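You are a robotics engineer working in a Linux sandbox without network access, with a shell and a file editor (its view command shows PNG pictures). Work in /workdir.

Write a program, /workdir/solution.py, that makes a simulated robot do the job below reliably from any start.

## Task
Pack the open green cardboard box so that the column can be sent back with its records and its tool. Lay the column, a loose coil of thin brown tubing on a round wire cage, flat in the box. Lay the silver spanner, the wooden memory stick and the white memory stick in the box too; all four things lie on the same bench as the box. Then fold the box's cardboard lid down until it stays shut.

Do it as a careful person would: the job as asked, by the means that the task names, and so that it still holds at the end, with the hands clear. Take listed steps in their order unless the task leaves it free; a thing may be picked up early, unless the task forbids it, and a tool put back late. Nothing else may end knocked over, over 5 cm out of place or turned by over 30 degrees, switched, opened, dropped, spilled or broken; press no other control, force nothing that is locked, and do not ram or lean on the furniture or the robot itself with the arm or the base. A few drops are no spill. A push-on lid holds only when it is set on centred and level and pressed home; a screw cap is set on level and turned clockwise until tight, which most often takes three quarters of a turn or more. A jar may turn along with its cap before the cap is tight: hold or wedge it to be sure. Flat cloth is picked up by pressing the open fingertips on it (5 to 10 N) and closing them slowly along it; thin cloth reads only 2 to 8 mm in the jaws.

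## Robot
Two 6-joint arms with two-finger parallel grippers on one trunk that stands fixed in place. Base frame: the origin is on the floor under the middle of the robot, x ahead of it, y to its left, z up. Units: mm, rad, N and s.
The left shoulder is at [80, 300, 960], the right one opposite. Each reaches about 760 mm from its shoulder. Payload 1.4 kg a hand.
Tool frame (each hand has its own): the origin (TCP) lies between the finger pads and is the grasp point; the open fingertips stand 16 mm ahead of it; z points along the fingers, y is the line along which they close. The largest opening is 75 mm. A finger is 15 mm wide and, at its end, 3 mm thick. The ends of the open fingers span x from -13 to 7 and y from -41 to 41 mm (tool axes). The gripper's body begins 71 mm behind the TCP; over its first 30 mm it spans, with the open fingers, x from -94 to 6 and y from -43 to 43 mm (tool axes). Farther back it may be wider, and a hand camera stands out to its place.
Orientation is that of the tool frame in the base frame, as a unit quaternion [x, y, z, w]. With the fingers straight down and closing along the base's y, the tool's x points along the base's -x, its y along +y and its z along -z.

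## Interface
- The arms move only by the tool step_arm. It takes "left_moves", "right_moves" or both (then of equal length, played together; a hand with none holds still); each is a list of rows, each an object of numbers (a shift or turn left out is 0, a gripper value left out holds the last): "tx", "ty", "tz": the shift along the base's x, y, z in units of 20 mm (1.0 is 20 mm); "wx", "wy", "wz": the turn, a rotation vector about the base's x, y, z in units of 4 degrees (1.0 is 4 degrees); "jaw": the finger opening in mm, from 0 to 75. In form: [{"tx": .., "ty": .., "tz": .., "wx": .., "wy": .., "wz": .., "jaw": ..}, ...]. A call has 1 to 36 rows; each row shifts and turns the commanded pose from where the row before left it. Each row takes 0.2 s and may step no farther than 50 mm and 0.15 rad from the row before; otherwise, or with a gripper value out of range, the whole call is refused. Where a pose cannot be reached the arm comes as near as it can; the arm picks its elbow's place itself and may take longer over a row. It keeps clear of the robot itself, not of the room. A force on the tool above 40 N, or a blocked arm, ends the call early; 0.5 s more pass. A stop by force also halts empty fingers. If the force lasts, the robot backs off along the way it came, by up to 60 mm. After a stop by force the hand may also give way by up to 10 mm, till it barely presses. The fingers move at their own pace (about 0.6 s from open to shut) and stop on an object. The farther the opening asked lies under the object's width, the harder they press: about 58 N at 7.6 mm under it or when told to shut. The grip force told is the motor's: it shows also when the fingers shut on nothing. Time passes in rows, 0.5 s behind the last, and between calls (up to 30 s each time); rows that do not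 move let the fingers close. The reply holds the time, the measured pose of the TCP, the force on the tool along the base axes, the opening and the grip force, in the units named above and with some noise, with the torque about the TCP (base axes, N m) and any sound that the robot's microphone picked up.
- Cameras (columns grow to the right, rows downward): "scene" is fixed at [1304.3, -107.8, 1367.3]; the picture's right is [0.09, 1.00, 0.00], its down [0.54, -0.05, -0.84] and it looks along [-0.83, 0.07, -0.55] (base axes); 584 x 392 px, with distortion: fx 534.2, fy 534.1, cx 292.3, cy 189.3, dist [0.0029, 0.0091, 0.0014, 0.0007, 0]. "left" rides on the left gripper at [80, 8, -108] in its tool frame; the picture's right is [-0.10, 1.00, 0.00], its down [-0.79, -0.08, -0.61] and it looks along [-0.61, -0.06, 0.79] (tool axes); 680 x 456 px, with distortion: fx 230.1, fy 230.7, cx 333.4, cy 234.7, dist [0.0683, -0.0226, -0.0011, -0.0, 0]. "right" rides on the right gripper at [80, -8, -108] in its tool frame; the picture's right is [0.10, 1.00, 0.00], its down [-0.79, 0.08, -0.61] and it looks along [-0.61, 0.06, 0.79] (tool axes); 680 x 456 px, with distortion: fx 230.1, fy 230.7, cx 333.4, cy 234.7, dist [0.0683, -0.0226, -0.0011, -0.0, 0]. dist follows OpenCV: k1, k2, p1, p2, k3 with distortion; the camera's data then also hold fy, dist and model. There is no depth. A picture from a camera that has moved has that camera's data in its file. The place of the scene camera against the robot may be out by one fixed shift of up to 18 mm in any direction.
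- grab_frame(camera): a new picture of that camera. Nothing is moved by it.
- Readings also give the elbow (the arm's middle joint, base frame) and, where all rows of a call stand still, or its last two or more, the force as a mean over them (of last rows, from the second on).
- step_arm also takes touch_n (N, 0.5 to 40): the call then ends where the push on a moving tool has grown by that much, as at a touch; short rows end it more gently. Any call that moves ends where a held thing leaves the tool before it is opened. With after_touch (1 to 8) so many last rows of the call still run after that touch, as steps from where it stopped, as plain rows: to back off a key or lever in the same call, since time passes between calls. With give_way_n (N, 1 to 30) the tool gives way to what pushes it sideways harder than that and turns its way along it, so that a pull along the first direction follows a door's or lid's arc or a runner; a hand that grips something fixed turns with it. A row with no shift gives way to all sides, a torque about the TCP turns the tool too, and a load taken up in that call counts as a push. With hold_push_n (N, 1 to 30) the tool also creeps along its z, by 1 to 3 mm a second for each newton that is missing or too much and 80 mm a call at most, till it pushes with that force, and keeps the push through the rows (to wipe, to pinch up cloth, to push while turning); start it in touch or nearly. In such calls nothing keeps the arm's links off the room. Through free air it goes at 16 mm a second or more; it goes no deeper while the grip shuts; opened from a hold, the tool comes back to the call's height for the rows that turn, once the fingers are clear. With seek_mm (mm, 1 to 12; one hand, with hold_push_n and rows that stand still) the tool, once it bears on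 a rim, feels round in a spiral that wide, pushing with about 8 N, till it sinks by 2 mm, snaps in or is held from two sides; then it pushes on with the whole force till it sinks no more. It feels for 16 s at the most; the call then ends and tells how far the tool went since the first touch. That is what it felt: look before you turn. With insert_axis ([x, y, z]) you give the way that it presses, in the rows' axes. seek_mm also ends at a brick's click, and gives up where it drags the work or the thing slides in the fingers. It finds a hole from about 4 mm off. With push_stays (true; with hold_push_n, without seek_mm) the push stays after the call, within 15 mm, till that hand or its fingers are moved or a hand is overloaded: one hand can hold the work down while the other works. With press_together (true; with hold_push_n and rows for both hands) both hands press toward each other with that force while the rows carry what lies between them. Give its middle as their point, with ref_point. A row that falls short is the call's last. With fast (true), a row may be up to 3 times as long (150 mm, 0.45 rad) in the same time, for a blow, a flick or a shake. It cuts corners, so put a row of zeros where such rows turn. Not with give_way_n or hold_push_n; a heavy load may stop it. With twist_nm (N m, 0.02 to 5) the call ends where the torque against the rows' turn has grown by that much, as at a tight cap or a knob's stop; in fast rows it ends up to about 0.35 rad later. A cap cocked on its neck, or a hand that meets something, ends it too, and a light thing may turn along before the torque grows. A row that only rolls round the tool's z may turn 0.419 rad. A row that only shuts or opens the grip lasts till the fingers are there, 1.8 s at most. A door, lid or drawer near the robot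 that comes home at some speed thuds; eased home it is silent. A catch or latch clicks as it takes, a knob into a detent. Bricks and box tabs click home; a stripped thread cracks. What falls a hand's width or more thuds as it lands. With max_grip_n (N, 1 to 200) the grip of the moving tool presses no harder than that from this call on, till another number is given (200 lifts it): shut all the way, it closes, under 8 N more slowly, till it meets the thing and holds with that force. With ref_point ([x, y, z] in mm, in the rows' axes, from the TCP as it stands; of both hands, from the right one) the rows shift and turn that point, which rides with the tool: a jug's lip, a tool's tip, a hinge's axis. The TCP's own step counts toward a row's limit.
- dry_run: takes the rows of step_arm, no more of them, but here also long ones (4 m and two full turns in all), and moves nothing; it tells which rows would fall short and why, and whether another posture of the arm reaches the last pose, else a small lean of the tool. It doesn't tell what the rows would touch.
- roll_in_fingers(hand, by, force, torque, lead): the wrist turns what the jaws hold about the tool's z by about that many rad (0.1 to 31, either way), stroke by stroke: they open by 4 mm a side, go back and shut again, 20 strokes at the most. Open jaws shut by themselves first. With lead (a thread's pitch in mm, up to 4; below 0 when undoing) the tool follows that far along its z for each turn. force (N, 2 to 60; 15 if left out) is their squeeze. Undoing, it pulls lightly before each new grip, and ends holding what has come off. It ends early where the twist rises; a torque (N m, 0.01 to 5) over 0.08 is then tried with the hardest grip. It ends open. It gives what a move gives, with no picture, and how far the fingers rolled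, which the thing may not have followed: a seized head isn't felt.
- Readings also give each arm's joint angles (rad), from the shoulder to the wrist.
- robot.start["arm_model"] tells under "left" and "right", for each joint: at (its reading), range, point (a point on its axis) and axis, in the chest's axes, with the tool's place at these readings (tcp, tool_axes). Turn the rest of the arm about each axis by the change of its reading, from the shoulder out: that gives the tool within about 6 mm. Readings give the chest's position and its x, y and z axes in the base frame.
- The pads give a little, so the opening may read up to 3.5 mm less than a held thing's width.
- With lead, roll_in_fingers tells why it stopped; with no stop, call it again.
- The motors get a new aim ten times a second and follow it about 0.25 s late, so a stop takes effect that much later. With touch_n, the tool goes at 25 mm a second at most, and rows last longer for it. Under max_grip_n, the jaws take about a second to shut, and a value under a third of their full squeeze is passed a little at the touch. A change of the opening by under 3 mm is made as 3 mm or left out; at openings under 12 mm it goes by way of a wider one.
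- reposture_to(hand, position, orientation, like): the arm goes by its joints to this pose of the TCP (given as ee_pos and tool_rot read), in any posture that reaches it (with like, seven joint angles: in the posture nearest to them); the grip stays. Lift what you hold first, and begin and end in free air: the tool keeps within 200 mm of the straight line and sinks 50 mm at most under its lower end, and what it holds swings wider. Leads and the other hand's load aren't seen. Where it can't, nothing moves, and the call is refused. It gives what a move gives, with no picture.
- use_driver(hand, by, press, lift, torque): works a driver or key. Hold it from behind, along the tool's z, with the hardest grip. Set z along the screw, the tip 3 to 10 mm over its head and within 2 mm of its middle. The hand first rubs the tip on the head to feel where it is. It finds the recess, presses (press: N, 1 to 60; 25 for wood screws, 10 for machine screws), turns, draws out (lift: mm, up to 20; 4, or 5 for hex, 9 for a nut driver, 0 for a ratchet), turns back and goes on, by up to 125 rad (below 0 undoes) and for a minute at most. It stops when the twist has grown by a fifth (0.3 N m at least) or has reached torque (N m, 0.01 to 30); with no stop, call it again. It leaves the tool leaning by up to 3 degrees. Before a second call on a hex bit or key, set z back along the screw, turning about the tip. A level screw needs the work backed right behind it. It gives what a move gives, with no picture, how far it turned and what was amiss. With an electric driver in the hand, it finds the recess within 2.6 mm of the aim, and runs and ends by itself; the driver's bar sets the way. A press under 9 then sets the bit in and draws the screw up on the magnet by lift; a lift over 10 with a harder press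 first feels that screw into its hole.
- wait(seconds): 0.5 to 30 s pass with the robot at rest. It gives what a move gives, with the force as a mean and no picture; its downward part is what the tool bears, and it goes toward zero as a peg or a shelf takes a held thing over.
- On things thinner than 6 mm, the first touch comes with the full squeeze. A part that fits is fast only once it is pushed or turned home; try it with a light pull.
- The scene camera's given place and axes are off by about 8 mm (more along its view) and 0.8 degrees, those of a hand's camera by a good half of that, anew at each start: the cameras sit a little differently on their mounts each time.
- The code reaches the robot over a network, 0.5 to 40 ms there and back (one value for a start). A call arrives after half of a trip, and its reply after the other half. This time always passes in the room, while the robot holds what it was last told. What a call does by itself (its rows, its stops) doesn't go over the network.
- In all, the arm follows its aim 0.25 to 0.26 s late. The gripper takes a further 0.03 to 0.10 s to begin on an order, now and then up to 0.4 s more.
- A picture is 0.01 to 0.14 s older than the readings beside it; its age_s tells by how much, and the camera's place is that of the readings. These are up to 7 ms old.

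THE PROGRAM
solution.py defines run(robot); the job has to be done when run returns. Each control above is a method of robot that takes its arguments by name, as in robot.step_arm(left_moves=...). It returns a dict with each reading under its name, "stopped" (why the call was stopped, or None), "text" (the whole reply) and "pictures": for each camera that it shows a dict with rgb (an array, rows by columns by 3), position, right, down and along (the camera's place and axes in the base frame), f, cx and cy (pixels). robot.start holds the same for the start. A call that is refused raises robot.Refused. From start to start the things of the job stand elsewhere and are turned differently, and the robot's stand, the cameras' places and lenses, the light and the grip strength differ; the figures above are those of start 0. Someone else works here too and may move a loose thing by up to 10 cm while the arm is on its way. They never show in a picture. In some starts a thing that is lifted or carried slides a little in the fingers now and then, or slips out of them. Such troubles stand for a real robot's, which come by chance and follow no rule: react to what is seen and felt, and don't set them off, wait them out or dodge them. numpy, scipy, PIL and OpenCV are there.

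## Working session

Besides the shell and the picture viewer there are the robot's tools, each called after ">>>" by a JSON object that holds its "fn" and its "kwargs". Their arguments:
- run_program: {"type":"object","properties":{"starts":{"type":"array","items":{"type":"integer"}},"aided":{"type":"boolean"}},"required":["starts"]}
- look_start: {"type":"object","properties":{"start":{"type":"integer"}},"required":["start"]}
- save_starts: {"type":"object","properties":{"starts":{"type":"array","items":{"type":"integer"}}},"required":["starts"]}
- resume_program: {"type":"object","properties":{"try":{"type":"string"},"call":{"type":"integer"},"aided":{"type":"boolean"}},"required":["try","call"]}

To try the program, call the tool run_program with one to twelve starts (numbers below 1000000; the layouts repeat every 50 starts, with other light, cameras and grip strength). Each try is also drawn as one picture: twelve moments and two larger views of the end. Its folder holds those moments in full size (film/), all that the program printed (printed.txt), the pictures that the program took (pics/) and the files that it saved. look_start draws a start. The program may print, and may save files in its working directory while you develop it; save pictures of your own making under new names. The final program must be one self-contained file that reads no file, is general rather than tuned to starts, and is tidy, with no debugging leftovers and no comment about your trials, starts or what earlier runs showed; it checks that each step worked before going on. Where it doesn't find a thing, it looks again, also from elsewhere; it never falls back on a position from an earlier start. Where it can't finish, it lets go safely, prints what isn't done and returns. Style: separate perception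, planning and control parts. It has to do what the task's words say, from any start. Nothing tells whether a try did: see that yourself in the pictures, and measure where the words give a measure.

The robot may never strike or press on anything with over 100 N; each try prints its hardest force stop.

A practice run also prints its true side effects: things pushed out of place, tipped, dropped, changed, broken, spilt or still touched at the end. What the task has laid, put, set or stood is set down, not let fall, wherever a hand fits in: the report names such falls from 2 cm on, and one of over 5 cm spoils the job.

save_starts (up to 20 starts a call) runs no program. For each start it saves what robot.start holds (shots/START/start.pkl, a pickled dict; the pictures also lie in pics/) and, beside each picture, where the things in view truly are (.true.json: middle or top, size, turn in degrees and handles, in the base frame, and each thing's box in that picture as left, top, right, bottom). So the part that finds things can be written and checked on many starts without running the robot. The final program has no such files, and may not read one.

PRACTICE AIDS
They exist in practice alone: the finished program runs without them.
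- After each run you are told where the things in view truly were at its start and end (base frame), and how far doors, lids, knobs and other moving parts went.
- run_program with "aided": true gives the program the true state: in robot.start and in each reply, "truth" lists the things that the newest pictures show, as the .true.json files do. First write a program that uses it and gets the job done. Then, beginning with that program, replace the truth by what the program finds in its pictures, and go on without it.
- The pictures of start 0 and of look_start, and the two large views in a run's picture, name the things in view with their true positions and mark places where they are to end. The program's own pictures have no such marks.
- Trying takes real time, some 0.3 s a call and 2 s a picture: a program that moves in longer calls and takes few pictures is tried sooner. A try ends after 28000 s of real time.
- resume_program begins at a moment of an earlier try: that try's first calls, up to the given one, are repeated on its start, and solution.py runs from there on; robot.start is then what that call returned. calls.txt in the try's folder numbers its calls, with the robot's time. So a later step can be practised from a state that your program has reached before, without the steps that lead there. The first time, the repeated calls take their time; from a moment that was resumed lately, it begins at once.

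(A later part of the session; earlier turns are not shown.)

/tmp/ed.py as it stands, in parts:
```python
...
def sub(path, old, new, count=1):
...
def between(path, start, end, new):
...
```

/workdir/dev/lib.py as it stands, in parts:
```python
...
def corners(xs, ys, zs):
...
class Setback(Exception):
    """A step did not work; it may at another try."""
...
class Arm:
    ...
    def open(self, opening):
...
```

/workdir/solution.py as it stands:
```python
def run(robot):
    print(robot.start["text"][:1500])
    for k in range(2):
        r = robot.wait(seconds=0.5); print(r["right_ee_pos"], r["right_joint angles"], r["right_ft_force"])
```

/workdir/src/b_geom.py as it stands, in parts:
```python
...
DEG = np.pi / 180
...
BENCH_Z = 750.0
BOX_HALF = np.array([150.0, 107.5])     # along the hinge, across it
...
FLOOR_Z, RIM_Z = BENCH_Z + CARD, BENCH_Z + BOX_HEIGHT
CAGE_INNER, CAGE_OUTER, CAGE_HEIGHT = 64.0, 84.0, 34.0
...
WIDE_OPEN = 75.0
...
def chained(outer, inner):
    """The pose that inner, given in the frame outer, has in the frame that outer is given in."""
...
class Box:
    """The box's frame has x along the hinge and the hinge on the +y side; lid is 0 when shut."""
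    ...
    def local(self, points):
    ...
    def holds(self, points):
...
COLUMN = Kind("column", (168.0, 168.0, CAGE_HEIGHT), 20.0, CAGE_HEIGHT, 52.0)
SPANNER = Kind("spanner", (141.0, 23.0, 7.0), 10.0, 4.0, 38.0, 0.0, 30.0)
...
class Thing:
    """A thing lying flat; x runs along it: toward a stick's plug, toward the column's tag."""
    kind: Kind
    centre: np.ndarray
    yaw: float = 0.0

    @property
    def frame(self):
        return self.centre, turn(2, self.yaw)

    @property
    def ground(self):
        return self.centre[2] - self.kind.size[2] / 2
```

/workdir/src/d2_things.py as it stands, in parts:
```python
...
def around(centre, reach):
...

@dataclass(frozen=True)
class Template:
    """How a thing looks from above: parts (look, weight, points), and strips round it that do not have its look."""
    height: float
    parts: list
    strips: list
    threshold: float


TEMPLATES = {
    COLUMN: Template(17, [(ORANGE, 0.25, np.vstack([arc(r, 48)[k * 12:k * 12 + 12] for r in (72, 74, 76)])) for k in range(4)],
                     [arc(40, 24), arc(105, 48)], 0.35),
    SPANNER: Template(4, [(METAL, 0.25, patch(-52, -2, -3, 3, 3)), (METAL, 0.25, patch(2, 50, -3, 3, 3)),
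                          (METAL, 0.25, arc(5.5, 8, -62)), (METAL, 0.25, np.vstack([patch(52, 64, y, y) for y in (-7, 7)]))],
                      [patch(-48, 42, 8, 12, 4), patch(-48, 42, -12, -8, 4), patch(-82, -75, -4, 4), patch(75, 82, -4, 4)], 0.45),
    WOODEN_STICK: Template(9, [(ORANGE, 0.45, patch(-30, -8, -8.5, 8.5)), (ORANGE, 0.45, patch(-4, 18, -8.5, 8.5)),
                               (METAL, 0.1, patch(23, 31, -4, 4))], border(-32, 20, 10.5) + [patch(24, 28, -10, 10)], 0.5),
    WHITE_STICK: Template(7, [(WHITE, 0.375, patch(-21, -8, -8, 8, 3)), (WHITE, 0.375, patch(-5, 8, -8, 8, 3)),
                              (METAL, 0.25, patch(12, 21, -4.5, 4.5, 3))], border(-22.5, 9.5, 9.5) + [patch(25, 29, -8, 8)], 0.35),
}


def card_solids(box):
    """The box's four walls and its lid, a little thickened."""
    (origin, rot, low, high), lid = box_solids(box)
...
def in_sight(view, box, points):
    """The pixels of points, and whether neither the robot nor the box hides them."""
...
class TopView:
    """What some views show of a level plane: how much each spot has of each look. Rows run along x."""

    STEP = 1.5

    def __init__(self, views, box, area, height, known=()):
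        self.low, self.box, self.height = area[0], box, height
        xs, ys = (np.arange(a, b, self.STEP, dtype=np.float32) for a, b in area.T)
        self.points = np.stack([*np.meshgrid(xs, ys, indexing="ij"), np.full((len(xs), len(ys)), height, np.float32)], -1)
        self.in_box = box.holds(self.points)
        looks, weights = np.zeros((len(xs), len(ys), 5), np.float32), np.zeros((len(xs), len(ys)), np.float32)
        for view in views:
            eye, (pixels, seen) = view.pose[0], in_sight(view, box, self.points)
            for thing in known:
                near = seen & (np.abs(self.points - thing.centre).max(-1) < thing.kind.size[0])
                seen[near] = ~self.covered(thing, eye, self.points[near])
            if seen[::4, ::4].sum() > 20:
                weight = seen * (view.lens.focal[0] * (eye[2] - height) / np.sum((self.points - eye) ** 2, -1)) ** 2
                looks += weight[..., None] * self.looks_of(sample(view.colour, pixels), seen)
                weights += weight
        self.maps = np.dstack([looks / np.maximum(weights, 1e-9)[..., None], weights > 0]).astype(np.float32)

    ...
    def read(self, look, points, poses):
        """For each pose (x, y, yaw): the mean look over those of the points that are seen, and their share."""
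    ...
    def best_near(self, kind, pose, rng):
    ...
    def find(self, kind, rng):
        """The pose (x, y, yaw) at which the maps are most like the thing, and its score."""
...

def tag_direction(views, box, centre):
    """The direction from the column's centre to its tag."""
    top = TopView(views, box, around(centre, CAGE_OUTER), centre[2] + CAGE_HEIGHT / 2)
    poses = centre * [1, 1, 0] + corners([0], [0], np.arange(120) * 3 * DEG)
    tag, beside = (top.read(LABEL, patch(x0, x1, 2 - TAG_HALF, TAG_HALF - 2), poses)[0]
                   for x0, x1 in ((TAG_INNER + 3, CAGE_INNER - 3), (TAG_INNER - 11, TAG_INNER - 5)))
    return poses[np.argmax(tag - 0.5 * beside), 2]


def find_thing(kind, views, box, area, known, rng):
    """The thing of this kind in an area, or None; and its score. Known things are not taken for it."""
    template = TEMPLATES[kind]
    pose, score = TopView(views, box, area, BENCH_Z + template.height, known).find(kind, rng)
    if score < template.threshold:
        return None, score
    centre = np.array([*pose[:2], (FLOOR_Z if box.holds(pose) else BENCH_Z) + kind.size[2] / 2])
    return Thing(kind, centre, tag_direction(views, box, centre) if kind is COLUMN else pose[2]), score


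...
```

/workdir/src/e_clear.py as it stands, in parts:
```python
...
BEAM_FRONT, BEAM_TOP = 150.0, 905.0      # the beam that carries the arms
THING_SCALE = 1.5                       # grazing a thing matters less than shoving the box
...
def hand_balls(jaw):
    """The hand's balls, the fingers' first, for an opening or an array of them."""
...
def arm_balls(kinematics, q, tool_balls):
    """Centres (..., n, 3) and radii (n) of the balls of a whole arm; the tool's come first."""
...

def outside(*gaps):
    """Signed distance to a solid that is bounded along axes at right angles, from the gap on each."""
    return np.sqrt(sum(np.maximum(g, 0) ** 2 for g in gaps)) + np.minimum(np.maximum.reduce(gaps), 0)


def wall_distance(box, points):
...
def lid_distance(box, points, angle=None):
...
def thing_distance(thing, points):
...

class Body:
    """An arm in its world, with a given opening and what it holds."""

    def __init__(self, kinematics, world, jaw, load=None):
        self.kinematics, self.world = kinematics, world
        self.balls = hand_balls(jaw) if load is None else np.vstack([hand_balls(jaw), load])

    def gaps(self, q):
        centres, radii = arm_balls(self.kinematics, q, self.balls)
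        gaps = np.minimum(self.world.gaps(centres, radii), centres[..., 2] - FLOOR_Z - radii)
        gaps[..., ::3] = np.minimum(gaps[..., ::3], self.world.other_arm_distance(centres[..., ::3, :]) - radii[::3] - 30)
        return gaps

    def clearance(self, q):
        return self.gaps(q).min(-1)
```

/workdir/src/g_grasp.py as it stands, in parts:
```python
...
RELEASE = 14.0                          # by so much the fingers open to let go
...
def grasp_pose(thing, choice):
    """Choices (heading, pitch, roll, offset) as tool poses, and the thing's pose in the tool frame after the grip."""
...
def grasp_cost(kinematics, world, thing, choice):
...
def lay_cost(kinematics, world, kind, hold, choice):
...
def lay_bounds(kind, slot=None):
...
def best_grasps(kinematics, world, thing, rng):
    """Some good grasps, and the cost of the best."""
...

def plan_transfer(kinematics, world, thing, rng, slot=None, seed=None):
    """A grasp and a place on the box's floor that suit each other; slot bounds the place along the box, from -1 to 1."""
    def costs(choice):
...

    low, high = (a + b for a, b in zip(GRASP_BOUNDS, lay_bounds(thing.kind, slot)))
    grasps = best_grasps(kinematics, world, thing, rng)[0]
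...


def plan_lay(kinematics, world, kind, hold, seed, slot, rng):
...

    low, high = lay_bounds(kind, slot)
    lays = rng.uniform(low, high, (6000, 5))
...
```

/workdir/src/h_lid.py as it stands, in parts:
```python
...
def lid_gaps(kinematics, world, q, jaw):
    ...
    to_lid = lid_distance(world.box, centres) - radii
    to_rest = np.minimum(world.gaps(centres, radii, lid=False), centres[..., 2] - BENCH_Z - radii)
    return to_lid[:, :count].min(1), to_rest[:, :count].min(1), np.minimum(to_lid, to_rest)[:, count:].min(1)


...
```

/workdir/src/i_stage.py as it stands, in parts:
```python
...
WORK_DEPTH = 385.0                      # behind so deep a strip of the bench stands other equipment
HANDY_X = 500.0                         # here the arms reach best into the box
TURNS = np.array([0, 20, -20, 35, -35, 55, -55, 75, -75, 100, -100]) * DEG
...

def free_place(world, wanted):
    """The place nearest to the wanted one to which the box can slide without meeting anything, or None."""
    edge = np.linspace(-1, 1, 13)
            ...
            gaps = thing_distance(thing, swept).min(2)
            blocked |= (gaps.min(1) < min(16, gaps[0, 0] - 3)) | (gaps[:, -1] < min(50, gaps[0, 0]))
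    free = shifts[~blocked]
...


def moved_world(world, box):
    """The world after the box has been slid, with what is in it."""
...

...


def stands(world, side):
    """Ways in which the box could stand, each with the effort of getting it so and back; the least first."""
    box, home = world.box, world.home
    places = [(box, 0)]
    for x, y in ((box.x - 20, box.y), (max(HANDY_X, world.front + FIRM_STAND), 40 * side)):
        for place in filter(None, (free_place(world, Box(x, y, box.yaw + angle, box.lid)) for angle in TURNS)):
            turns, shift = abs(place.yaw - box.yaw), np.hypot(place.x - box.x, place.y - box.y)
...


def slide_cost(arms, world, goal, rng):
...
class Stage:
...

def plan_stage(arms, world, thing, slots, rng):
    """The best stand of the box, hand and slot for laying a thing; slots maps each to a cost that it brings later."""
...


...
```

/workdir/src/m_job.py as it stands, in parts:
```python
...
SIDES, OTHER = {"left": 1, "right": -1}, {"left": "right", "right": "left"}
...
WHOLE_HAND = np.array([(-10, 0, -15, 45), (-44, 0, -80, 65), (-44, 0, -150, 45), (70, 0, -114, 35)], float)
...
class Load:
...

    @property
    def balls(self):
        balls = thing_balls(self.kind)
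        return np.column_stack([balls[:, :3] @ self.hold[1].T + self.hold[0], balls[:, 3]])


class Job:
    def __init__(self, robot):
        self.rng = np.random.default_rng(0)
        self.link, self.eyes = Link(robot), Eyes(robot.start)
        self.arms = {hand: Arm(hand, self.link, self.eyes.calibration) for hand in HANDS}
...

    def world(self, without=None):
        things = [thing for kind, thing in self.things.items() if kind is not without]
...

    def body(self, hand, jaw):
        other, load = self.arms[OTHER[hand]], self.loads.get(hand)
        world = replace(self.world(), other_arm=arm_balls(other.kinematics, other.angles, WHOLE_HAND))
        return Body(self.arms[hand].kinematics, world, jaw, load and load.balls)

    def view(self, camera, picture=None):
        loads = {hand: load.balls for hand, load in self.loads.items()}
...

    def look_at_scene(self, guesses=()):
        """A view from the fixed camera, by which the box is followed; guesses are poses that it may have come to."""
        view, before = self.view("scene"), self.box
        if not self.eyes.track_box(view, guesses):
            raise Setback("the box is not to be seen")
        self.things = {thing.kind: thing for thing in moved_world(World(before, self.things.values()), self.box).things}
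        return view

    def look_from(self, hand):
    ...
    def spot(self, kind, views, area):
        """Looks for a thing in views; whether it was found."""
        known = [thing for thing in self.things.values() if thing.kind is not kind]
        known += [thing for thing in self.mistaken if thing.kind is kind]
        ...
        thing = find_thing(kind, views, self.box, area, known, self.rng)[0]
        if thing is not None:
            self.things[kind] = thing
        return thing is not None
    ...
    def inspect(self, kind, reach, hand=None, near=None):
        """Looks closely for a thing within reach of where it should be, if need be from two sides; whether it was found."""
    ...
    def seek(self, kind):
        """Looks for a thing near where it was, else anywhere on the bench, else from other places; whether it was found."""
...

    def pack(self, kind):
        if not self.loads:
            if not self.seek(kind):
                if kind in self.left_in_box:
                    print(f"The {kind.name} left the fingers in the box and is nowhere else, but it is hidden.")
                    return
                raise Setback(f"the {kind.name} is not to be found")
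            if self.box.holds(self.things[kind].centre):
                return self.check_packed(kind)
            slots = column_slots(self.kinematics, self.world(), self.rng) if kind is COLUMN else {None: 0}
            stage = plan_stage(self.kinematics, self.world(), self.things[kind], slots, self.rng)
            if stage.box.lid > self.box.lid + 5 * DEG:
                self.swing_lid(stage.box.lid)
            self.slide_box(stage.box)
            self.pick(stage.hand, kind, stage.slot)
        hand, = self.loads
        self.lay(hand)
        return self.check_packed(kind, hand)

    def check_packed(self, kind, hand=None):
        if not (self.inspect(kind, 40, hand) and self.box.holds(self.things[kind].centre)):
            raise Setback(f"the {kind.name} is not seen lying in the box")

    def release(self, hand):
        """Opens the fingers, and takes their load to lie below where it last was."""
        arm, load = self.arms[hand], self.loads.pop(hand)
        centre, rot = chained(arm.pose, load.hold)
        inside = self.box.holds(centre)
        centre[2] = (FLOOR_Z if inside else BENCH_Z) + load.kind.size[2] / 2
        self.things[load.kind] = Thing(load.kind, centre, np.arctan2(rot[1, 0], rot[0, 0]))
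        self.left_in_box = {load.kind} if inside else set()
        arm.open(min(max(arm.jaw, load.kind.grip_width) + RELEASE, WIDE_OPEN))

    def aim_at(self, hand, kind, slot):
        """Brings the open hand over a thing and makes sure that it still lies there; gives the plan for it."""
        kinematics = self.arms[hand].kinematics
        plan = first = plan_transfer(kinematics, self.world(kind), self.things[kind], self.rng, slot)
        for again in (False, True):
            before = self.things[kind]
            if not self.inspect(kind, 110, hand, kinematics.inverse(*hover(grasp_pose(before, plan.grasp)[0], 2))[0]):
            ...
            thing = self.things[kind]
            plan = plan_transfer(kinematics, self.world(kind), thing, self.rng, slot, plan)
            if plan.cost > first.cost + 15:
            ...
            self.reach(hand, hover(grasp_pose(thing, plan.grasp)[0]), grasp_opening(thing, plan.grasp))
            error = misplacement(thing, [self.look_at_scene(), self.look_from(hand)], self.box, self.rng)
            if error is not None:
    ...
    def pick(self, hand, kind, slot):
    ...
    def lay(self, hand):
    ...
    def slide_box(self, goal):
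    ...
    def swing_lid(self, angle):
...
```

```bash
cd /workdir; cat > /tmp/e6.py <<'EOF'
import sys; sys.path.insert(0,'/workdir/dev')
from ed import *
# distances and World go to the geometry part
s=open('/workdir/src/e_clear.py').read()
i,j=s.index('def outside'),s.index('@dataclass\nclass World')
dist=s[i:j]
between('e_clear.py','def outside','class Body','''def world_gaps(world, centres, radii, lid=True):
    """From balls to everything but the bench and the box's floor. Things count as farther off than they are."""
    beam = outside(centres[..., 0] - BEAM_FRONT, centres[..., 2] - BEAM_TOP)
    nearest = np.minimum(wall_distance(world.box, centres), beam)
    nearest = (np.minimum(nearest, lid_distance(world.box, centres)) if lid else nearest) - radii
    for thing in world.things:
        nearest = np.minimum(nearest, THING_SCALE * (thing_distance(thing, centres) - radii))
    return nearest


''')
between('e_clear.py','class Body',None,'''class Body:
    """An arm in its world, with a given opening, the balls of its load and those of the other arm."""

    def __init__(self, kinematics, world, jaw, load, other_arm):
        self.kinematics, self.world, self.other_arm = kinematics, world, other_arm
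        self.balls = hand_balls(jaw) if load is None else np.vstack([hand_balls(jaw), load])

    def other_arm_distance(self, points):
        centres, radii = self.other_arm
        squares = (points ** 2).sum(-1)[..., None] - 2 * points @ centres.T + (centres ** 2).sum(-1)
        return (np.sqrt(np.maximum(squares, 0)) - radii).min(-1)

    def gaps(self, q):
        centres, radii = arm_balls(self.kinematics, q, self.balls)
        gaps = np.minimum(world_gaps(self.world, centres, radii), centres[..., 2] - FLOOR_Z - radii)
        gaps[..., ::3] = np.minimum(gaps[..., ::3], self.other_arm_distance(centres[..., ::3, :]) - radii[::3] - 30)
        return gaps

    def clearance(self, q):
        return self.gaps(q).min(-1)


''')
open('/workdir/src/b_geom.py','a').write('''
@dataclass
class World:
    """What is known of the bench."""
    box: Box
    things: list
    front: float = 0.0                  # the x of the bench's edge
    home: Box = None                    # where the box belongs

    def without(self, kind):
        return replace(self, things=[thing for thing in self.things if thing.kind is not kind])

    def thing(self, kind):
        return next((thing for thing in self.things if thing.kind is kind), None)

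    def with_box(self, box):
        """The world after the box has been slid, with what is in it."""
        def moved(thing):
            return replace(thing, centre=box.world(self.box.local(thing.centre)), yaw=thing.yaw + box.yaw - self.box.yaw)

        return replace(self, box=box, things=[moved(each) if self.box.holds(each.centre) else each for each in self.things])


'''+dist)
sub('b_geom.py','''    yaw: float = 0.0

    @property
    def frame(self):
        return self.centre''','''    yaw: float = 0.0
    likeness: float = 0.0               # how plainly it was seen

    @property
    def frame(self):
        return self.centre''')
sub('g_grasp.py','world.gaps(centres, radii)','world_gaps(world, centres, radii)')
sub('h_lid.py','world.gaps(centres, radii, lid=False)','world_gaps(world, centres, radii, lid=False)')
between('g_grasp.py','def plan_transfer','    low, high = (a + b','''def plan_transfer(kinematics, world, kind, rng, slot=None, seed=None):
    """A grasp and a place on the box's floor that suit each other; slot bounds the place along the box, from -1 to 1."""
    thing, world = world.thing(kind), world.without(kind)

    def costs(choice):
        hold = grasp_pose(thing, choice[:, :4])[1]
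        return grasp_cost(kinematics, world, thing, choice[:, :4]), lay_cost(kinematics, world, kind, hold, choice[:, 4:])

''')
sub('g_grasp.py','lay_bounds(thing.kind, slot)','lay_bounds(kind, slot)')
# staging
sub('i_stage.py','''def free_place(world, wanted):
    """The place nearest to the wanted one to which the box can slide without meeting anything, or None."""''','''def free_place(world, wanted, kind):
    """The place nearest to the wanted one to which the box can slide freely, leaving room to take a thing; or None."""''')
sub('i_stage.py','''            blocked |= (gaps.min(1) < min(16, gaps[0, 0] - 3)) | (gaps[:, -1] < min(50, gaps[0, 0]))''','''            blocked |= gaps.min(1) < min(16, gaps[0, 0] - 3)
            blocked |= gaps[:, -1] < (HAND_ROOM if thing.kind is kind else min(HAND_ROOM, gaps[0, 0]))''')
sub('i_stage.py',"HANDY_X = 500.0 ","HAND_ROOM = 50.0                        # what a hand needs between a thing and the box\nHANDY_X = 500.0 ")
between('i_stage.py','def moved_world','def stands','')
sub('i_stage.py','def stands(world, side):','def stands(world, kind):')
sub('i_stage.py','    box, home = world.box, world.home\n','    box, home, side = world.box, world.home, np.sign(world.thing(kind).centre[1])\n')
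sub('i_stage.py','box.yaw + angle, box.lid)) for','box.yaw + angle, box.lid), kind) for')
between('i_stage.py','def plan_stage',None,'''def plan_stage(arms, world, kind, slots, rng):
    """The best stand of the box, hand and slot for laying a thing; slots maps each to a cost that it brings later."""
    alone = replace(world.without(kind), box=replace(world.box, x=world.box.x + 2000))
    reach = {hand: best_grasps(kinematics, alone, world.thing(kind), rng)[1] for hand, kinematics in arms.items()}
    hands = [hand for hand in arms if reach[hand] < min(reach.values()) + 8]
    best = Stage(world.box, hands[0], next(iter(slots)), np.inf)
    for box, effort in stands(world, kind):
        for hand in hands:
            for slot, later in slots.items():
                if effort + later + reach[hand] + 5 < best.cost:
                    cost = effort + later + plan_transfer(arms[hand], world.with_box(box), kind, rng, slot).cost
                    if cost < best.cost:
                        stage = Stage(box, hand, slot, cost + 0.5 * slide_cost(arms, world, box, rng))
                        best = min(best, stage, key=lambda each: each.cost)
    return best


def column_slots(arms, world, rng):
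    """Both ends of the box as slots for the column, each with the cost of laying the spanner beside it."""
    slots, spanner = dict.fromkeys(((-1, -0.5), (0.5, 1)), 0), world.thing(SPANNER)
    if spanner is not None and not world.box.holds(spanner.centre):
        for slot in slots:
            centre = world.box.world(np.array([np.mean(slot) * (BOX_HALF[0] - CAGE_OUTER), 0, FLOOR_Z + CAGE_HEIGHT / 2]))
            later = replace(world, things=[*world.without(COLUMN).things, Thing(COLUMN, centre)])
            slots[slot] = plan_stage(arms, later, SPANNER, {None: 0}, rng).cost
    return {slot: cost - min(slots.values()) for slot, cost in slots.items()}


''')
# perception
sub('d2_things.py','''    """What some views show of a level plane: how much each spot has of each look. Rows run along x."""''','''    """What some views show of a level plane, but for the known things: how much each spot has of each look. Rows run along x."""''')
sub('d2_things.py','''    def __init__(self, views, box, area, height, known=()):
        self.low, self.box, self.height = area[0], box, height''','''    def __init__(self, views, world, area, height):
        self.low, self.box, self.height = area[0], world.box, height''')
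sub('d2_things.py','self.in_box = box.holds(self.points)','self.in_box = self.box.holds(self.points)')
sub('d2_things.py','''in_sight(view, box, self.points)
            for thing in known:''','''in_sight(view, self.box, self.points)
            seen &= self.in_box | (self.points[..., 0] > world.front)
            for thing in world.things:''')
sub('d2_things.py','def tag_direction(views, box, centre):','def tag_direction(views, world, centre):')
sub('d2_things.py','TopView(views, box, around(centre, CAGE_OUTER)','TopView(views, world, around(centre, CAGE_OUTER)')
between('d2_things.py','def find_thing',None,'''def top_view_for(kind, views, world, area):
    """Beyond the bench's edge only the column's colour is told from the floor's."""
    world = replace(world, front=world.front - CAGE_OUTER) if kind is COLUMN else world
    return TopView(views, world, area, BENCH_Z + TEMPLATES[kind].height)


def find_thing(kind, views, world, area, rng):
    """The thing of this kind in an area, or None. The world's things are not taken for it."""
    pose, score = top_view_for(kind, views, world, area).find(kind, rng)
    if score < TEMPLATES[kind].threshold:
        return None
    centre = np.array([*pose[:2], (FLOOR_Z if world.box.holds(pose) else BENCH_Z) + kind.size[2] / 2])
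    return Thing(kind, centre, tag_direction(views, replace(world, front=0), centre) if kind is COLUMN else pose[2], score)


def misplacement(thing, views, world, rng):
    """From where a thing is thought to be to where views show it: zero if they show it poorly, None if it has gone."""
    kind = thing.kind
    top = top_view_for(kind, views, world, around(thing.centre, 60 + kind.size[0] / 2))
    starts = np.array([*thing.centre[:2], thing.yaw]) + corners([0], (-12, 0, 12), [0]) @ thing.frame[1].T
    pose, score = max((top.best_near(kind, start, rng) for start in starts), key=lambda pair: pair[1])
    return (pose - thing.centre) * [1, 1, 0] * (score > TEMPLATES[kind].threshold) if score > 0.2 else None


''')
# job
between('m_job.py','    def world(self','    def view(','''    @property
    def world(self):
        return World(self.box, list(self.things.values()), self.front, Box(*astuple(self.box) + self.way_home))

    def body(self, hand, jaw):
        other, load = self.arms[OTHER[hand]], self.loads.get(hand)
        other_balls = arm_balls(other.kinematics, other.angles, WHOLE_HAND)
        return Body(self.arms[hand].kinematics, self.world, jaw, load and load.balls, other_balls)

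''')
sub('m_job.py','self.view("scene"), self.box\n','self.view("scene"), self.world\n')
sub('m_job.py','moved_world(World(before, self.things.values()), self.box).things','before.with_box(self.box).things')
between('m_job.py','        known = [thing for thing in self.things','        if thing is not None:\n            self.things[kind] = thing','''        world = self.world.without(kind)
        world.things += [thing for thing in self.mistaken if thing.kind is kind]
        thing = find_thing(kind, views, world, area, self.rng)
''')
sub('m_job.py','self.world(kind), self.things[kind], self.rng, slot)','self.world, kind, self.rng, slot)')
sub('m_job.py','self.world(kind), thing, self.rng, slot, plan)','self.world, kind, self.rng, slot, plan)')
sub('m_job.py','self.look_from(hand)], self.box, self.rng)','self.look_from(hand)], self.world.without(kind), self.rng)')
sub('m_job.py','self.world()','self.world',0)
between('m_job.py','    def pack(self','    def aim_at','''    def pack(self, kind):
        """Gets a thing to lie in the box, from wherever it is. One that has fallen in is laid anew if it can be taken."""
        if not self.loads:
            if not self.seek(kind):
                if self.let_go.get(kind, "").endswith("box"):
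                    return self.remarks.append(f"the {kind.name} {self.let_go[kind]} and is nowhere else, but it is hidden")
                raise Setback(f"the {kind.name} is not to be found")
            inside = self.box.holds(self.things[kind].centre)
            if inside and self.let_go.get(kind) == LAID:
                return self.check_packed(kind)
            if (inside or self.things[kind].likeness < PLAIN_LIKENESS) and not self.inspect(kind, 40):
                raise Setback(f"the {kind.name} is not where it was seen")
            slots = column_slots(self.kinematics, self.world, self.rng) if kind is COLUMN else {None: 0}
            stage = plan_stage(self.kinematics, self.world, kind, slots, self.rng)
            if inside and stage.cost > HARD_STAGE:
                return self.remarks.append(f"the {kind.name} fell into the box and lies where no hand fits in")
            if stage.box.lid > self.box.lid + 5 * DEG:
                self.swing_lid(stage.box.lid)
            self.slide_box(stage.box)
            self.pick(stage.hand, kind, stage.slot)
        hand, = self.loads
        self.lay(hand)
        return self.check_packed(kind, hand)

    def check_packed(self, kind, hand=None):
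        if not (self.inspect(kind, 40, hand) and self.box.holds(self.things[kind].centre)):
            raise Setback(f"the {kind.name} is not seen lying in the box")

    def release(self, hand, how):
        """Opens the fingers, and takes their load to lie below where it last was."""
        arm, load = self.arms[hand], self.loads.pop(hand)
        centre, rot = chained(arm.pose, load.hold)
        inside = self.box.holds(centre)
        centre[2] = (FLOOR_Z if inside else BENCH_Z) + load.kind.size[2] / 2
        self.things[load.kind] = Thing(load.kind, centre, np.arctan2(rot[1, 0], rot[0, 0]))
        self.let_go[load.kind] = how if inside else ""
        arm.open(min(max(arm.jaw, load.kind.grip_width) + RELEASE, WIDE_OPEN))

''')
EOF
python /tmp/e6.py; grep -n "release(\|left_in_box" src/m_job.py
```

```text
40:        self.left_in_box = set()                # kinds that last left the fingers over the box's floor
214:                    self.release(hand)
250:    def release(self, hand, how):
296:            self.release(hand)
317:        self.release(hand)
```

```bash
cd /workdir; wc -l src/*.py; cat dev/build.sh; cat src/m_job.py
```

```text
    15 src/a_head.py
   270 src/b_geom.py
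   248 src/c_view.py
   124 src/d1_track.py
   214 src/d2_things.py
    72 src/d4_eyes.py
    84 src/e_clear.py
   104 src/f_path.py
   176 src/g_grasp.py
    92 src/h_lid.py
   132 src/i_stage.py
    30 src/j_look.py
   151 src/k_control.py
   391 src/m_job.py
  2103 total
#!/bin/bash
cd /workdir; cat src/[a-z]*.py > dev/lib.py
if [ -n "$1" ]; then cat dev/lib.py $1 > solution.py; else cp dev/lib.py solution.py; fi
# ======================================================================================
# The job
# ======================================================================================

ATTEMPTS = 6
GRIP_FORCE, EMPTY_JAW = 30.0, 1.2
SIDES, OTHER = {"left": 1, "right": -1}, {"left": "right", "right": "left"}
SEEK_ORDER = (COLUMN, WOODEN_STICK, SPANNER, WHITE_STICK)       # the plainest first: what is known is not mistaken
LOOKOUTS = ((420, 130), (620, 330), (400, 400), (680, 130), (560, 500))     # x, and y toward the hand's side
WHOLE_HAND = np.array([(-10, 0, -15, 45), (-44, 0, -80, 65), (-44, 0, -150, 45), (70, 0, -114, 35)], float)


class Unfinished(Exception):
    """The job cannot be finished."""


@dataclass
class Load:
    """What a hand holds, its pose in the tool frame, the tool's pose when it was taken, and where it is to be laid."""
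    kind: Kind
    hold: tuple
    source: tuple
    lay: np.ndarray
    slot: tuple

    @property
    def balls(self):
        balls = thing_balls(self.kind)
        return np.column_stack([balls[:, :3] @ self.hold[1].T + self.hold[0], balls[:, 3]])


class Job:
    def __init__(self, robot):
        self.rng = np.random.default_rng(0)
        self.link, self.eyes = Link(robot), Eyes(robot.start)
        self.arms = {hand: Arm(hand, self.link, self.eyes.calibration) for hand in HANDS}
        self.front = 0.0                        # the x of the bench's edge
        self.things, self.loads = {}, {}        # things that lie somewhere, by kind; things that are held, by hand
        self.mistaken = []                      # things that a close look did not find
        self.left_in_box = set()                # kinds that last left the fingers over the box's floor
        self.way_home = np.zeros(4)             # what has to be added to the box's pose to undo its slides
        self.to_do = [f"the {kind.name} is not in the box" for kind in KINDS] + ["the lid is not shut"]

    def run(self):
        self.persist(self.survey)
        for kind in KINDS:
            self.persist(self.pack, kind)
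            self.to_do.pop(0)
        self.persist(self.put_box_back)
        self.persist(self.shut_lid)
        self.to_do.pop(0)

    def give_up(self):
        """Leaves nothing in the hands, the box in its place and the arms out of the way."""
        for step in (self.put_load_back, self.put_box_back):
            with suppress(Unfinished):
                self.persist(step)
        self.recover()

    def persist(self, step, *arguments):
        for _ in range(ATTEMPTS):
            try:
                return step(*arguments)
            except Setback as setback:
                reason = str(setback)
                print("Setback:", reason)
                self.recover()
        raise Unfinished(reason)

    # ---- what is where

    @property
    def box(self):
        return self.eyes.box

    @property
    def kinematics(self):
        return {hand: arm.kinematics for hand, arm in self.arms.items()}

    @property
    def world(self):
        return World(self.box, list(self.things.values()), self.front, Box(*astuple(self.box) + self.way_home))

    def body(self, hand, jaw):
        other, load = self.arms[OTHER[hand]], self.loads.get(hand)
        other_balls = arm_balls(other.kinematics, other.angles, WHOLE_HAND)
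        return Body(self.arms[hand].kinematics, self.world, jaw, load and load.balls, other_balls)

    def view(self, camera, picture=None):
        loads = {hand: load.balls for hand, load in self.loads.items()}
        return self.eyes.view(camera, picture or self.link.picture(camera), self.link.reading, loads)

    def look_at_scene(self, guesses=()):
        """A view from the fixed camera, by which the box is followed; guesses are poses that it may have come to."""
        view, before = self.view("scene"), self.world
        if not self.eyes.track_box(view, guesses):
            raise Setback("the box is not to be seen")
        self.things = {thing.kind: thing for thing in before.with_box(self.box).things}
        return view

    def look_from(self, hand):
        view = self.view(hand)
        self.eyes.follow_box(view)
        return view

    def spot(self, kind, views, area):
        """Looks for a thing in views; whether it was found."""
        world = self.world.without(kind)
        world.things += [thing for thing in self.mistaken if thing.kind is kind]
        thing = find_thing(kind, views, world, area, self.rng)
        if thing is not None:
            self.things[kind] = thing
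        return thing is not None

    def survey(self):
        """Finds the box, learns from it how the arms and cameras truly stand, and finds the things."""
        views = [self.look_at_scene()] + [self.look_from(hand) for hand in HANDS]
        for hand, arm in self.arms.items():
            earlier = [arm.angles]
            while len(earlier) < 3 or (len(earlier) < 6 and self.eyes.calibration.doubt(hand, arm.read_angles) > 2.5):
                points = self.box.world(corners(*[(-half, half) for half in BOX_HALF], [RIM_Z + 8]))
                views.append(self.peer(hand, points, 330, 30 * DEG, earlier=earlier))
                earlier.append(arm.angles)
            self.park(hand)
        views[0] = self.look_at_scene()
        for view in views:
            view.pose = self.eyes.calibration.camera_pose(view)
        self.front = bench_front(views, self.box)
        for kind in SEEK_ORDER:
            self.spot(kind, views, BENCH_AREA)

    def peer(self, hand, points, distance, steepness=55 * DEG, near=None, earlier=()):
        """Brings a hand's camera to where it sees the points, and gives its view."""
        arm, calibration = self.arms[hand], self.eyes.calibration
        self.park(OTHER[hand])
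        mount, near = calibration.mount(hand, calibration.mean), arm.angles if near is None else near
        self.travel(hand, plan_look(self.body(hand, WIDE_OPEN), mount, points, distance, steepness, near, earlier, self.rng), WIDE_OPEN)
        self.look_at_scene()
        return self.look_from(hand)

    def inspect(self, kind, reach, hand=None, near=None):
        """Looks closely for a thing within reach of where it should be, if need be from two sides; whether it was found."""
        thing, earlier = self.things[kind], []
        hand = hand or ("left" if thing.centre[1] > 0 else "right")
        points = thing_balls(kind)[:, :3] @ thing.frame[1].T + thing.centre + 5 * UP
        for distance in (170, 220):
            view = self.peer(hand, points, distance + kind.size[0] / 3, near=near, earlier=earlier)
            if self.spot(kind, [view], around(self.things[kind].centre, reach + kind.size[0] / 2)):
                return True
            earlier.append(self.arms[hand].angles)
        self.mistaken.append(self.things.pop(kind))
        return False

    def seek(self, kind):
        """Looks for a thing near where it was, else anywhere on the bench, else from other places; whether it was found."""
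        views = [self.look_at_scene()] + [self.look_from(hand) for hand in HANDS]
        loose = [each for each in SEEK_ORDER if each in self.things and (each is kind or not self.box.holds(self.things[each].centre))]
        seen = [each for each in loose if self.spot(each, views, around(self.things[each].centre, 120 + each.size[0] / 2))]
        if kind in seen or (kind in self.things and self.inspect(kind, 120)) or self.spot(kind, views, BENCH_AREA):
            return True
        for hand in sorted(HANDS, reverse=kind is not COLUMN):
            for x, y in ((self.box.x, self.box.y * SIDES[hand]), *LOOKOUTS):
                view = self.peer(hand, corners((x - 50, x + 50), np.array([y - 50, y + 50]) * SIDES[hand], [FLOOR_Z + 5]), 260)
                if self.spot(kind, [view], BENCH_AREA):
                    return True
        self.mistaken.clear()
        return False

    # ---- moving about

    def travel(self, hand, goal, jaw=None, halt=False):
        """Brings an arm to joint angles, or with halt to the last roomy place before them. The opening changes on the way."""
        arm = self.arms[hand]
        body = self.body(hand, max(arm.jaw, jaw or 0))
        path = plan_path(body, arm.goal, goal, self.rng)
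        if path is None:
            raise Setback(f"there is no free way for the {hand} arm")
        path = resample(path, 5)[1:]
        gaps = body.clearance(path)
        if halt:
            roomy = (gaps >= min(gaps.max(), 28)) & (arm.kinematics.forward(path)[0][:, 2] > RIM_Z - 10)
            path, gaps = (values[:np.flatnonzero(roomy).max(initial=0) + 1] for values in (path, gaps))
        jaws = None if jaw is None else np.where(np.arange(len(path)) < np.argmax(np.minimum(gaps, 50)), arm.jaw, jaw)
        arm.follow(path, np.clip(0.55 * ndimage.minimum_filter1d(gaps, 5), SLOW, FAST), jaws)

    def reach(self, hand, pose, jaw=None, halt=False):
        """Brings a hand to a pose, with the other one out of its way."""
        self.park(OTHER[hand])
        goal, room = self.arms[hand].kinematics.solve(*pose)
        if room < -0.02:
            raise Setback(f"a place is out of the {hand} arm's reach")
        self.travel(hand, goal, jaw, halt)

    def approach(self, hand, pose, jaw=None):
        """Brings a hand near to a pose at the box and looks from there; makes sure that the box has not been moved."""
        before = self.box
        self.reach(hand, pose, jaw, halt=True)
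        self.look_at_scene()
        self.look_from(hand)
        if np.any(np.abs(np.subtract(astuple(before), astuple(self.box))) > [12, 12, 4 * DEG, 5 * DEG]):
            raise Setback("the box has been moved")

    def park(self, hand):
        arm, side = self.arms[hand], SIDES[hand]
        goal = arm.kinematics.inverse(np.array([340.0, 450 * side, 970]), tool_rotation(-0.35 * side, 0.25))[0]
        if sweep(goal - arm.goal) > 60:
            self.travel(hand, goal, None if hand in self.loads else WIDE_OPEN)

    def recover(self):
        """After a setback: notes what has left the fingers, and gets the empty hands out of the way."""
        for hand, arm in self.arms.items():
            with suppress(Setback):
                if hand in self.loads and arm.jaw < EMPTY_JAW:
                    self.release(hand)
                if arm.pose[0][2] < FLOOR_Z + CAGE_HEIGHT + 2 * FINGER_TIP:
                    arm.glide(hover(arm.goal_pose))
                if hand not in self.loads:
                    self.park(hand)

    # ---- the things

    def pack(self, kind):
        """Gets a thing to lie in the box, from wherever it is. One that has fallen in is laid anew if it can be taken."""
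        if not self.loads:
            if not self.seek(kind):
                if self.let_go.get(kind, "").endswith("box"):
                    return self.remarks.append(f"the {kind.name} {self.let_go[kind]} and is nowhere else, but it is hidden")
                raise Setback(f"the {kind.name} is not to be found")
            inside = self.box.holds(self.things[kind].centre)
            if inside and self.let_go.get(kind) == LAID:
                return self.check_packed(kind)
            if (inside or self.things[kind].likeness < PLAIN_LIKENESS) and not self.inspect(kind, 40):
                raise Setback(f"the {kind.name} is not where it was seen")
            slots = column_slots(self.kinematics, self.world, self.rng) if kind is COLUMN else {None: 0}
            stage = plan_stage(self.kinematics, self.world, kind, slots, self.rng)
            if inside and stage.cost > HARD_STAGE:
                return self.remarks.append(f"the {kind.name} fell into the box and lies where no hand fits in")
            if stage.box.lid > self.box.lid + 5 * DEG:
                self.swing_lid(stage.box.lid)
            self.slide_box(stage.box)
            self.pick(stage.hand, kind, stage.slot)
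        hand, = self.loads
        self.lay(hand)
        return self.check_packed(kind, hand)

    def check_packed(self, kind, hand=None):
        if not (self.inspect(kind, 40, hand) and self.box.holds(self.things[kind].centre)):
            raise Setback(f"the {kind.name} is not seen lying in the box")

    def release(self, hand, how):
        """Opens the fingers, and takes their load to lie below where it last was."""
        arm, load = self.arms[hand], self.loads.pop(hand)
        centre, rot = chained(arm.pose, load.hold)
        inside = self.box.holds(centre)
        centre[2] = (FLOOR_Z if inside else BENCH_Z) + load.kind.size[2] / 2
        self.things[load.kind] = Thing(load.kind, centre, np.arctan2(rot[1, 0], rot[0, 0]))
        self.let_go[load.kind] = how if inside else ""
        arm.open(min(max(arm.jaw, load.kind.grip_width) + RELEASE, WIDE_OPEN))

    def aim_at(self, hand, kind, slot):
        """Brings the open hand over a thing and makes sure that it still lies there; gives the plan for it."""
        kinematics = self.arms[hand].kinematics
        plan = first = plan_transfer(kinematics, self.world, kind, self.rng, slot)
        for again in (False, True):
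            before = self.things[kind]
            if not self.inspect(kind, 110, hand, kinematics.inverse(*hover(grasp_pose(before, plan.grasp)[0], 2))[0]):
                raise Setback(f"the {kind.name} is not where it was seen")
            thing = self.things[kind]
            plan = plan_transfer(kinematics, self.world, kind, self.rng, slot, plan)
            if plan.cost > first.cost + 15:
                raise Setback(f"the {kind.name} lies less handily than it did")
            self.reach(hand, hover(grasp_pose(thing, plan.grasp)[0]), grasp_opening(thing, plan.grasp))
            error = misplacement(thing, [self.look_at_scene(), self.look_from(hand)], self.world.without(kind), self.rng)
            if error is not None:
                across = turn(2, plan.grasp[0] - grasp_skew(thing, plan.grasp))[:, 1]       # from here this is seen best
                self.things[kind] = replace(thing, centre=thing.centre + across * (across @ error))
            if error is not None or (again and np.linalg.norm(thing.centre - before.centre) < 10):
                return plan
        raise Setback(f"the {kind.name} keeps being moved")

    def pick(self, hand, kind, slot):
        arm, plan = self.arms[hand], self.aim_at(hand, kind, slot)
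        pose, hold = grasp_pose(self.things[kind], plan.grasp)
        arm.glide(hover(pose))
        if kind is COLUMN:
            arm.glide(pose)
            arm.settle()
        else:
            arm.touch_down(pose, 6)
        arm.grip(GRIP_FORCE)
        if arm.jaw < EMPTY_JAW:
            raise Setback(f"the fingers have missed the {kind.name}")
        self.loads[hand] = Load(kind, hold, pose, plan.lay, slot)
        del self.things[kind]
        if not 0.7 * kind.grip_width < arm.jaw < kind.grip_width + 5:
            self.release(hand)
            raise Setback(f"the fingers have not got a good hold of the {kind.name}")
        arm.glide(hover(pose), 8)
        self.check_grip(hand)

    def check_grip(self, hand):
        if self.arms[hand].jaw < EMPTY_JAW:
            raise Setback(f"the {self.loads[hand].kind.name} has slipped out")

    def lay(self, hand):
        arm, load = self.arms[hand], self.loads[hand]
        self.look_at_scene()
        load.lay = plan_lay(arm.kinematics, self.world, load.kind, load.hold, load.lay, load.slot, self.rng)
        self.approach(hand, hover(lay_pose(self.box, load.kind, load.hold, load.lay)[0]))
        self.set_down(hand, lay_pose(self.box, load.kind, load.hold, load.lay)[0])

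    def set_down(self, hand, pose):
        arm = self.arms[hand]
        self.reach(hand, hover(pose))
        self.check_grip(hand)
        arm.touch_down(pose, 3)
        self.release(hand)
        arm.glide(hover(pose))

    def put_load_back(self):
        for hand, load in list(self.loads.items()):
            self.set_down(hand, load.source)

    # ---- the box and its lid

    def slide_box(self, goal):
        if np.hypot(goal.x - self.box.x, goal.y - self.box.y) > 15 or abs(goal.yaw - self.box.yaw) > 5 * DEG:
            for leg in plan_legs(self.kinematics, self.world, goal, self.rng)[0]:
                self.slide_leg(*leg)

    def slide_leg(self, hand, grip, goal):
        arm, before = self.arms[hand], self.box
        self.approach(hand, chained(self.box.frame, grip), SLIDE_OPENING)
        self.reach(hand, chained(self.box.frame, grip), SLIDE_OPENING)
        arm.settle()
        try:
            arm.grip(GRIP_FORCE)
            frames = [between(self.box, goal, share).frame for share in np.linspace(0, 1, 30)[1:]]
            arm.follow(arm.kinematics.inverse(*chained(tuple(map(np.array, zip(*frames))), grip))[0], SLOW)
            arm.settle()
        finally:
            arm.open(SLIDE_OPENING)
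            self.look_at_scene([replace(goal, lid=before.lid), between(before, goal, 0.5), before])
            self.way_home[:3] += np.subtract(astuple(before), astuple(self.box))[:3]
        if np.hypot(goal.x - self.box.x, goal.y - self.box.y) > 30 or abs(goal.yaw - self.box.yaw) > 12 * DEG:
            raise Setback("the box has not come along")

    def put_box_back(self):
        for _ in range(3):
            self.look_at_scene()
            if np.hypot(*self.way_home[:2]) < 30 and abs(self.way_home[2]) < 15 * DEG:
                return
            self.slide_box(self.world.home)
        raise Setback("the box does not go back to its place")

    def swing_lid(self, angle):
        before = self.box
        plans = {hand: plan_swing(arm.kinematics, self.world, angle, self.rng) for hand, arm in self.arms.items()}
        hand = min(plans, key=lambda each: plans[each][1])
        arm, choice = self.arms[hand], plans[hand][0]
        _, pose, jaw = swing_steps(self.box, angle, choice, 2)[0]
        self.approach(hand, backed_off(pose), jaw)
        _, poses, jaws = zip(*swing_steps(self.box, angle, choice, 40))
        self.reach(hand, backed_off(poses[0]), jaw)
        try:
            arm.glide(poses[0])
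            arm.follow(arm.kinematics.inverse(*map(np.array, zip(*poses)))[0], 9, jaws)
            arm.settle()
        finally:
            arm.glide(backed_off(arm.goal_pose))
            self.look_at_scene([replace(self.box, lid=lid) for lid in {0, max(angle, before.lid), before.lid}])

    def shut_lid(self):
        self.look_at_scene()
        if self.box.lid > LID_NEARLY_SHUT:
            self.swing_lid(LID_LET_GO)
        for hand in HANDS:
            self.park(hand)
        self.look_at_scene()
        if self.box.lid > 2 * DEG:
            raise Setback("the lid stands ajar")


def run(robot):
    job = Job(robot)
    try:
        job.run()
        print("The box is packed and shut.")
    except Unfinished as reason:
        job.give_up()
        print(f"Not finished, as {reason}:", "; ".join(job.to_do))
```

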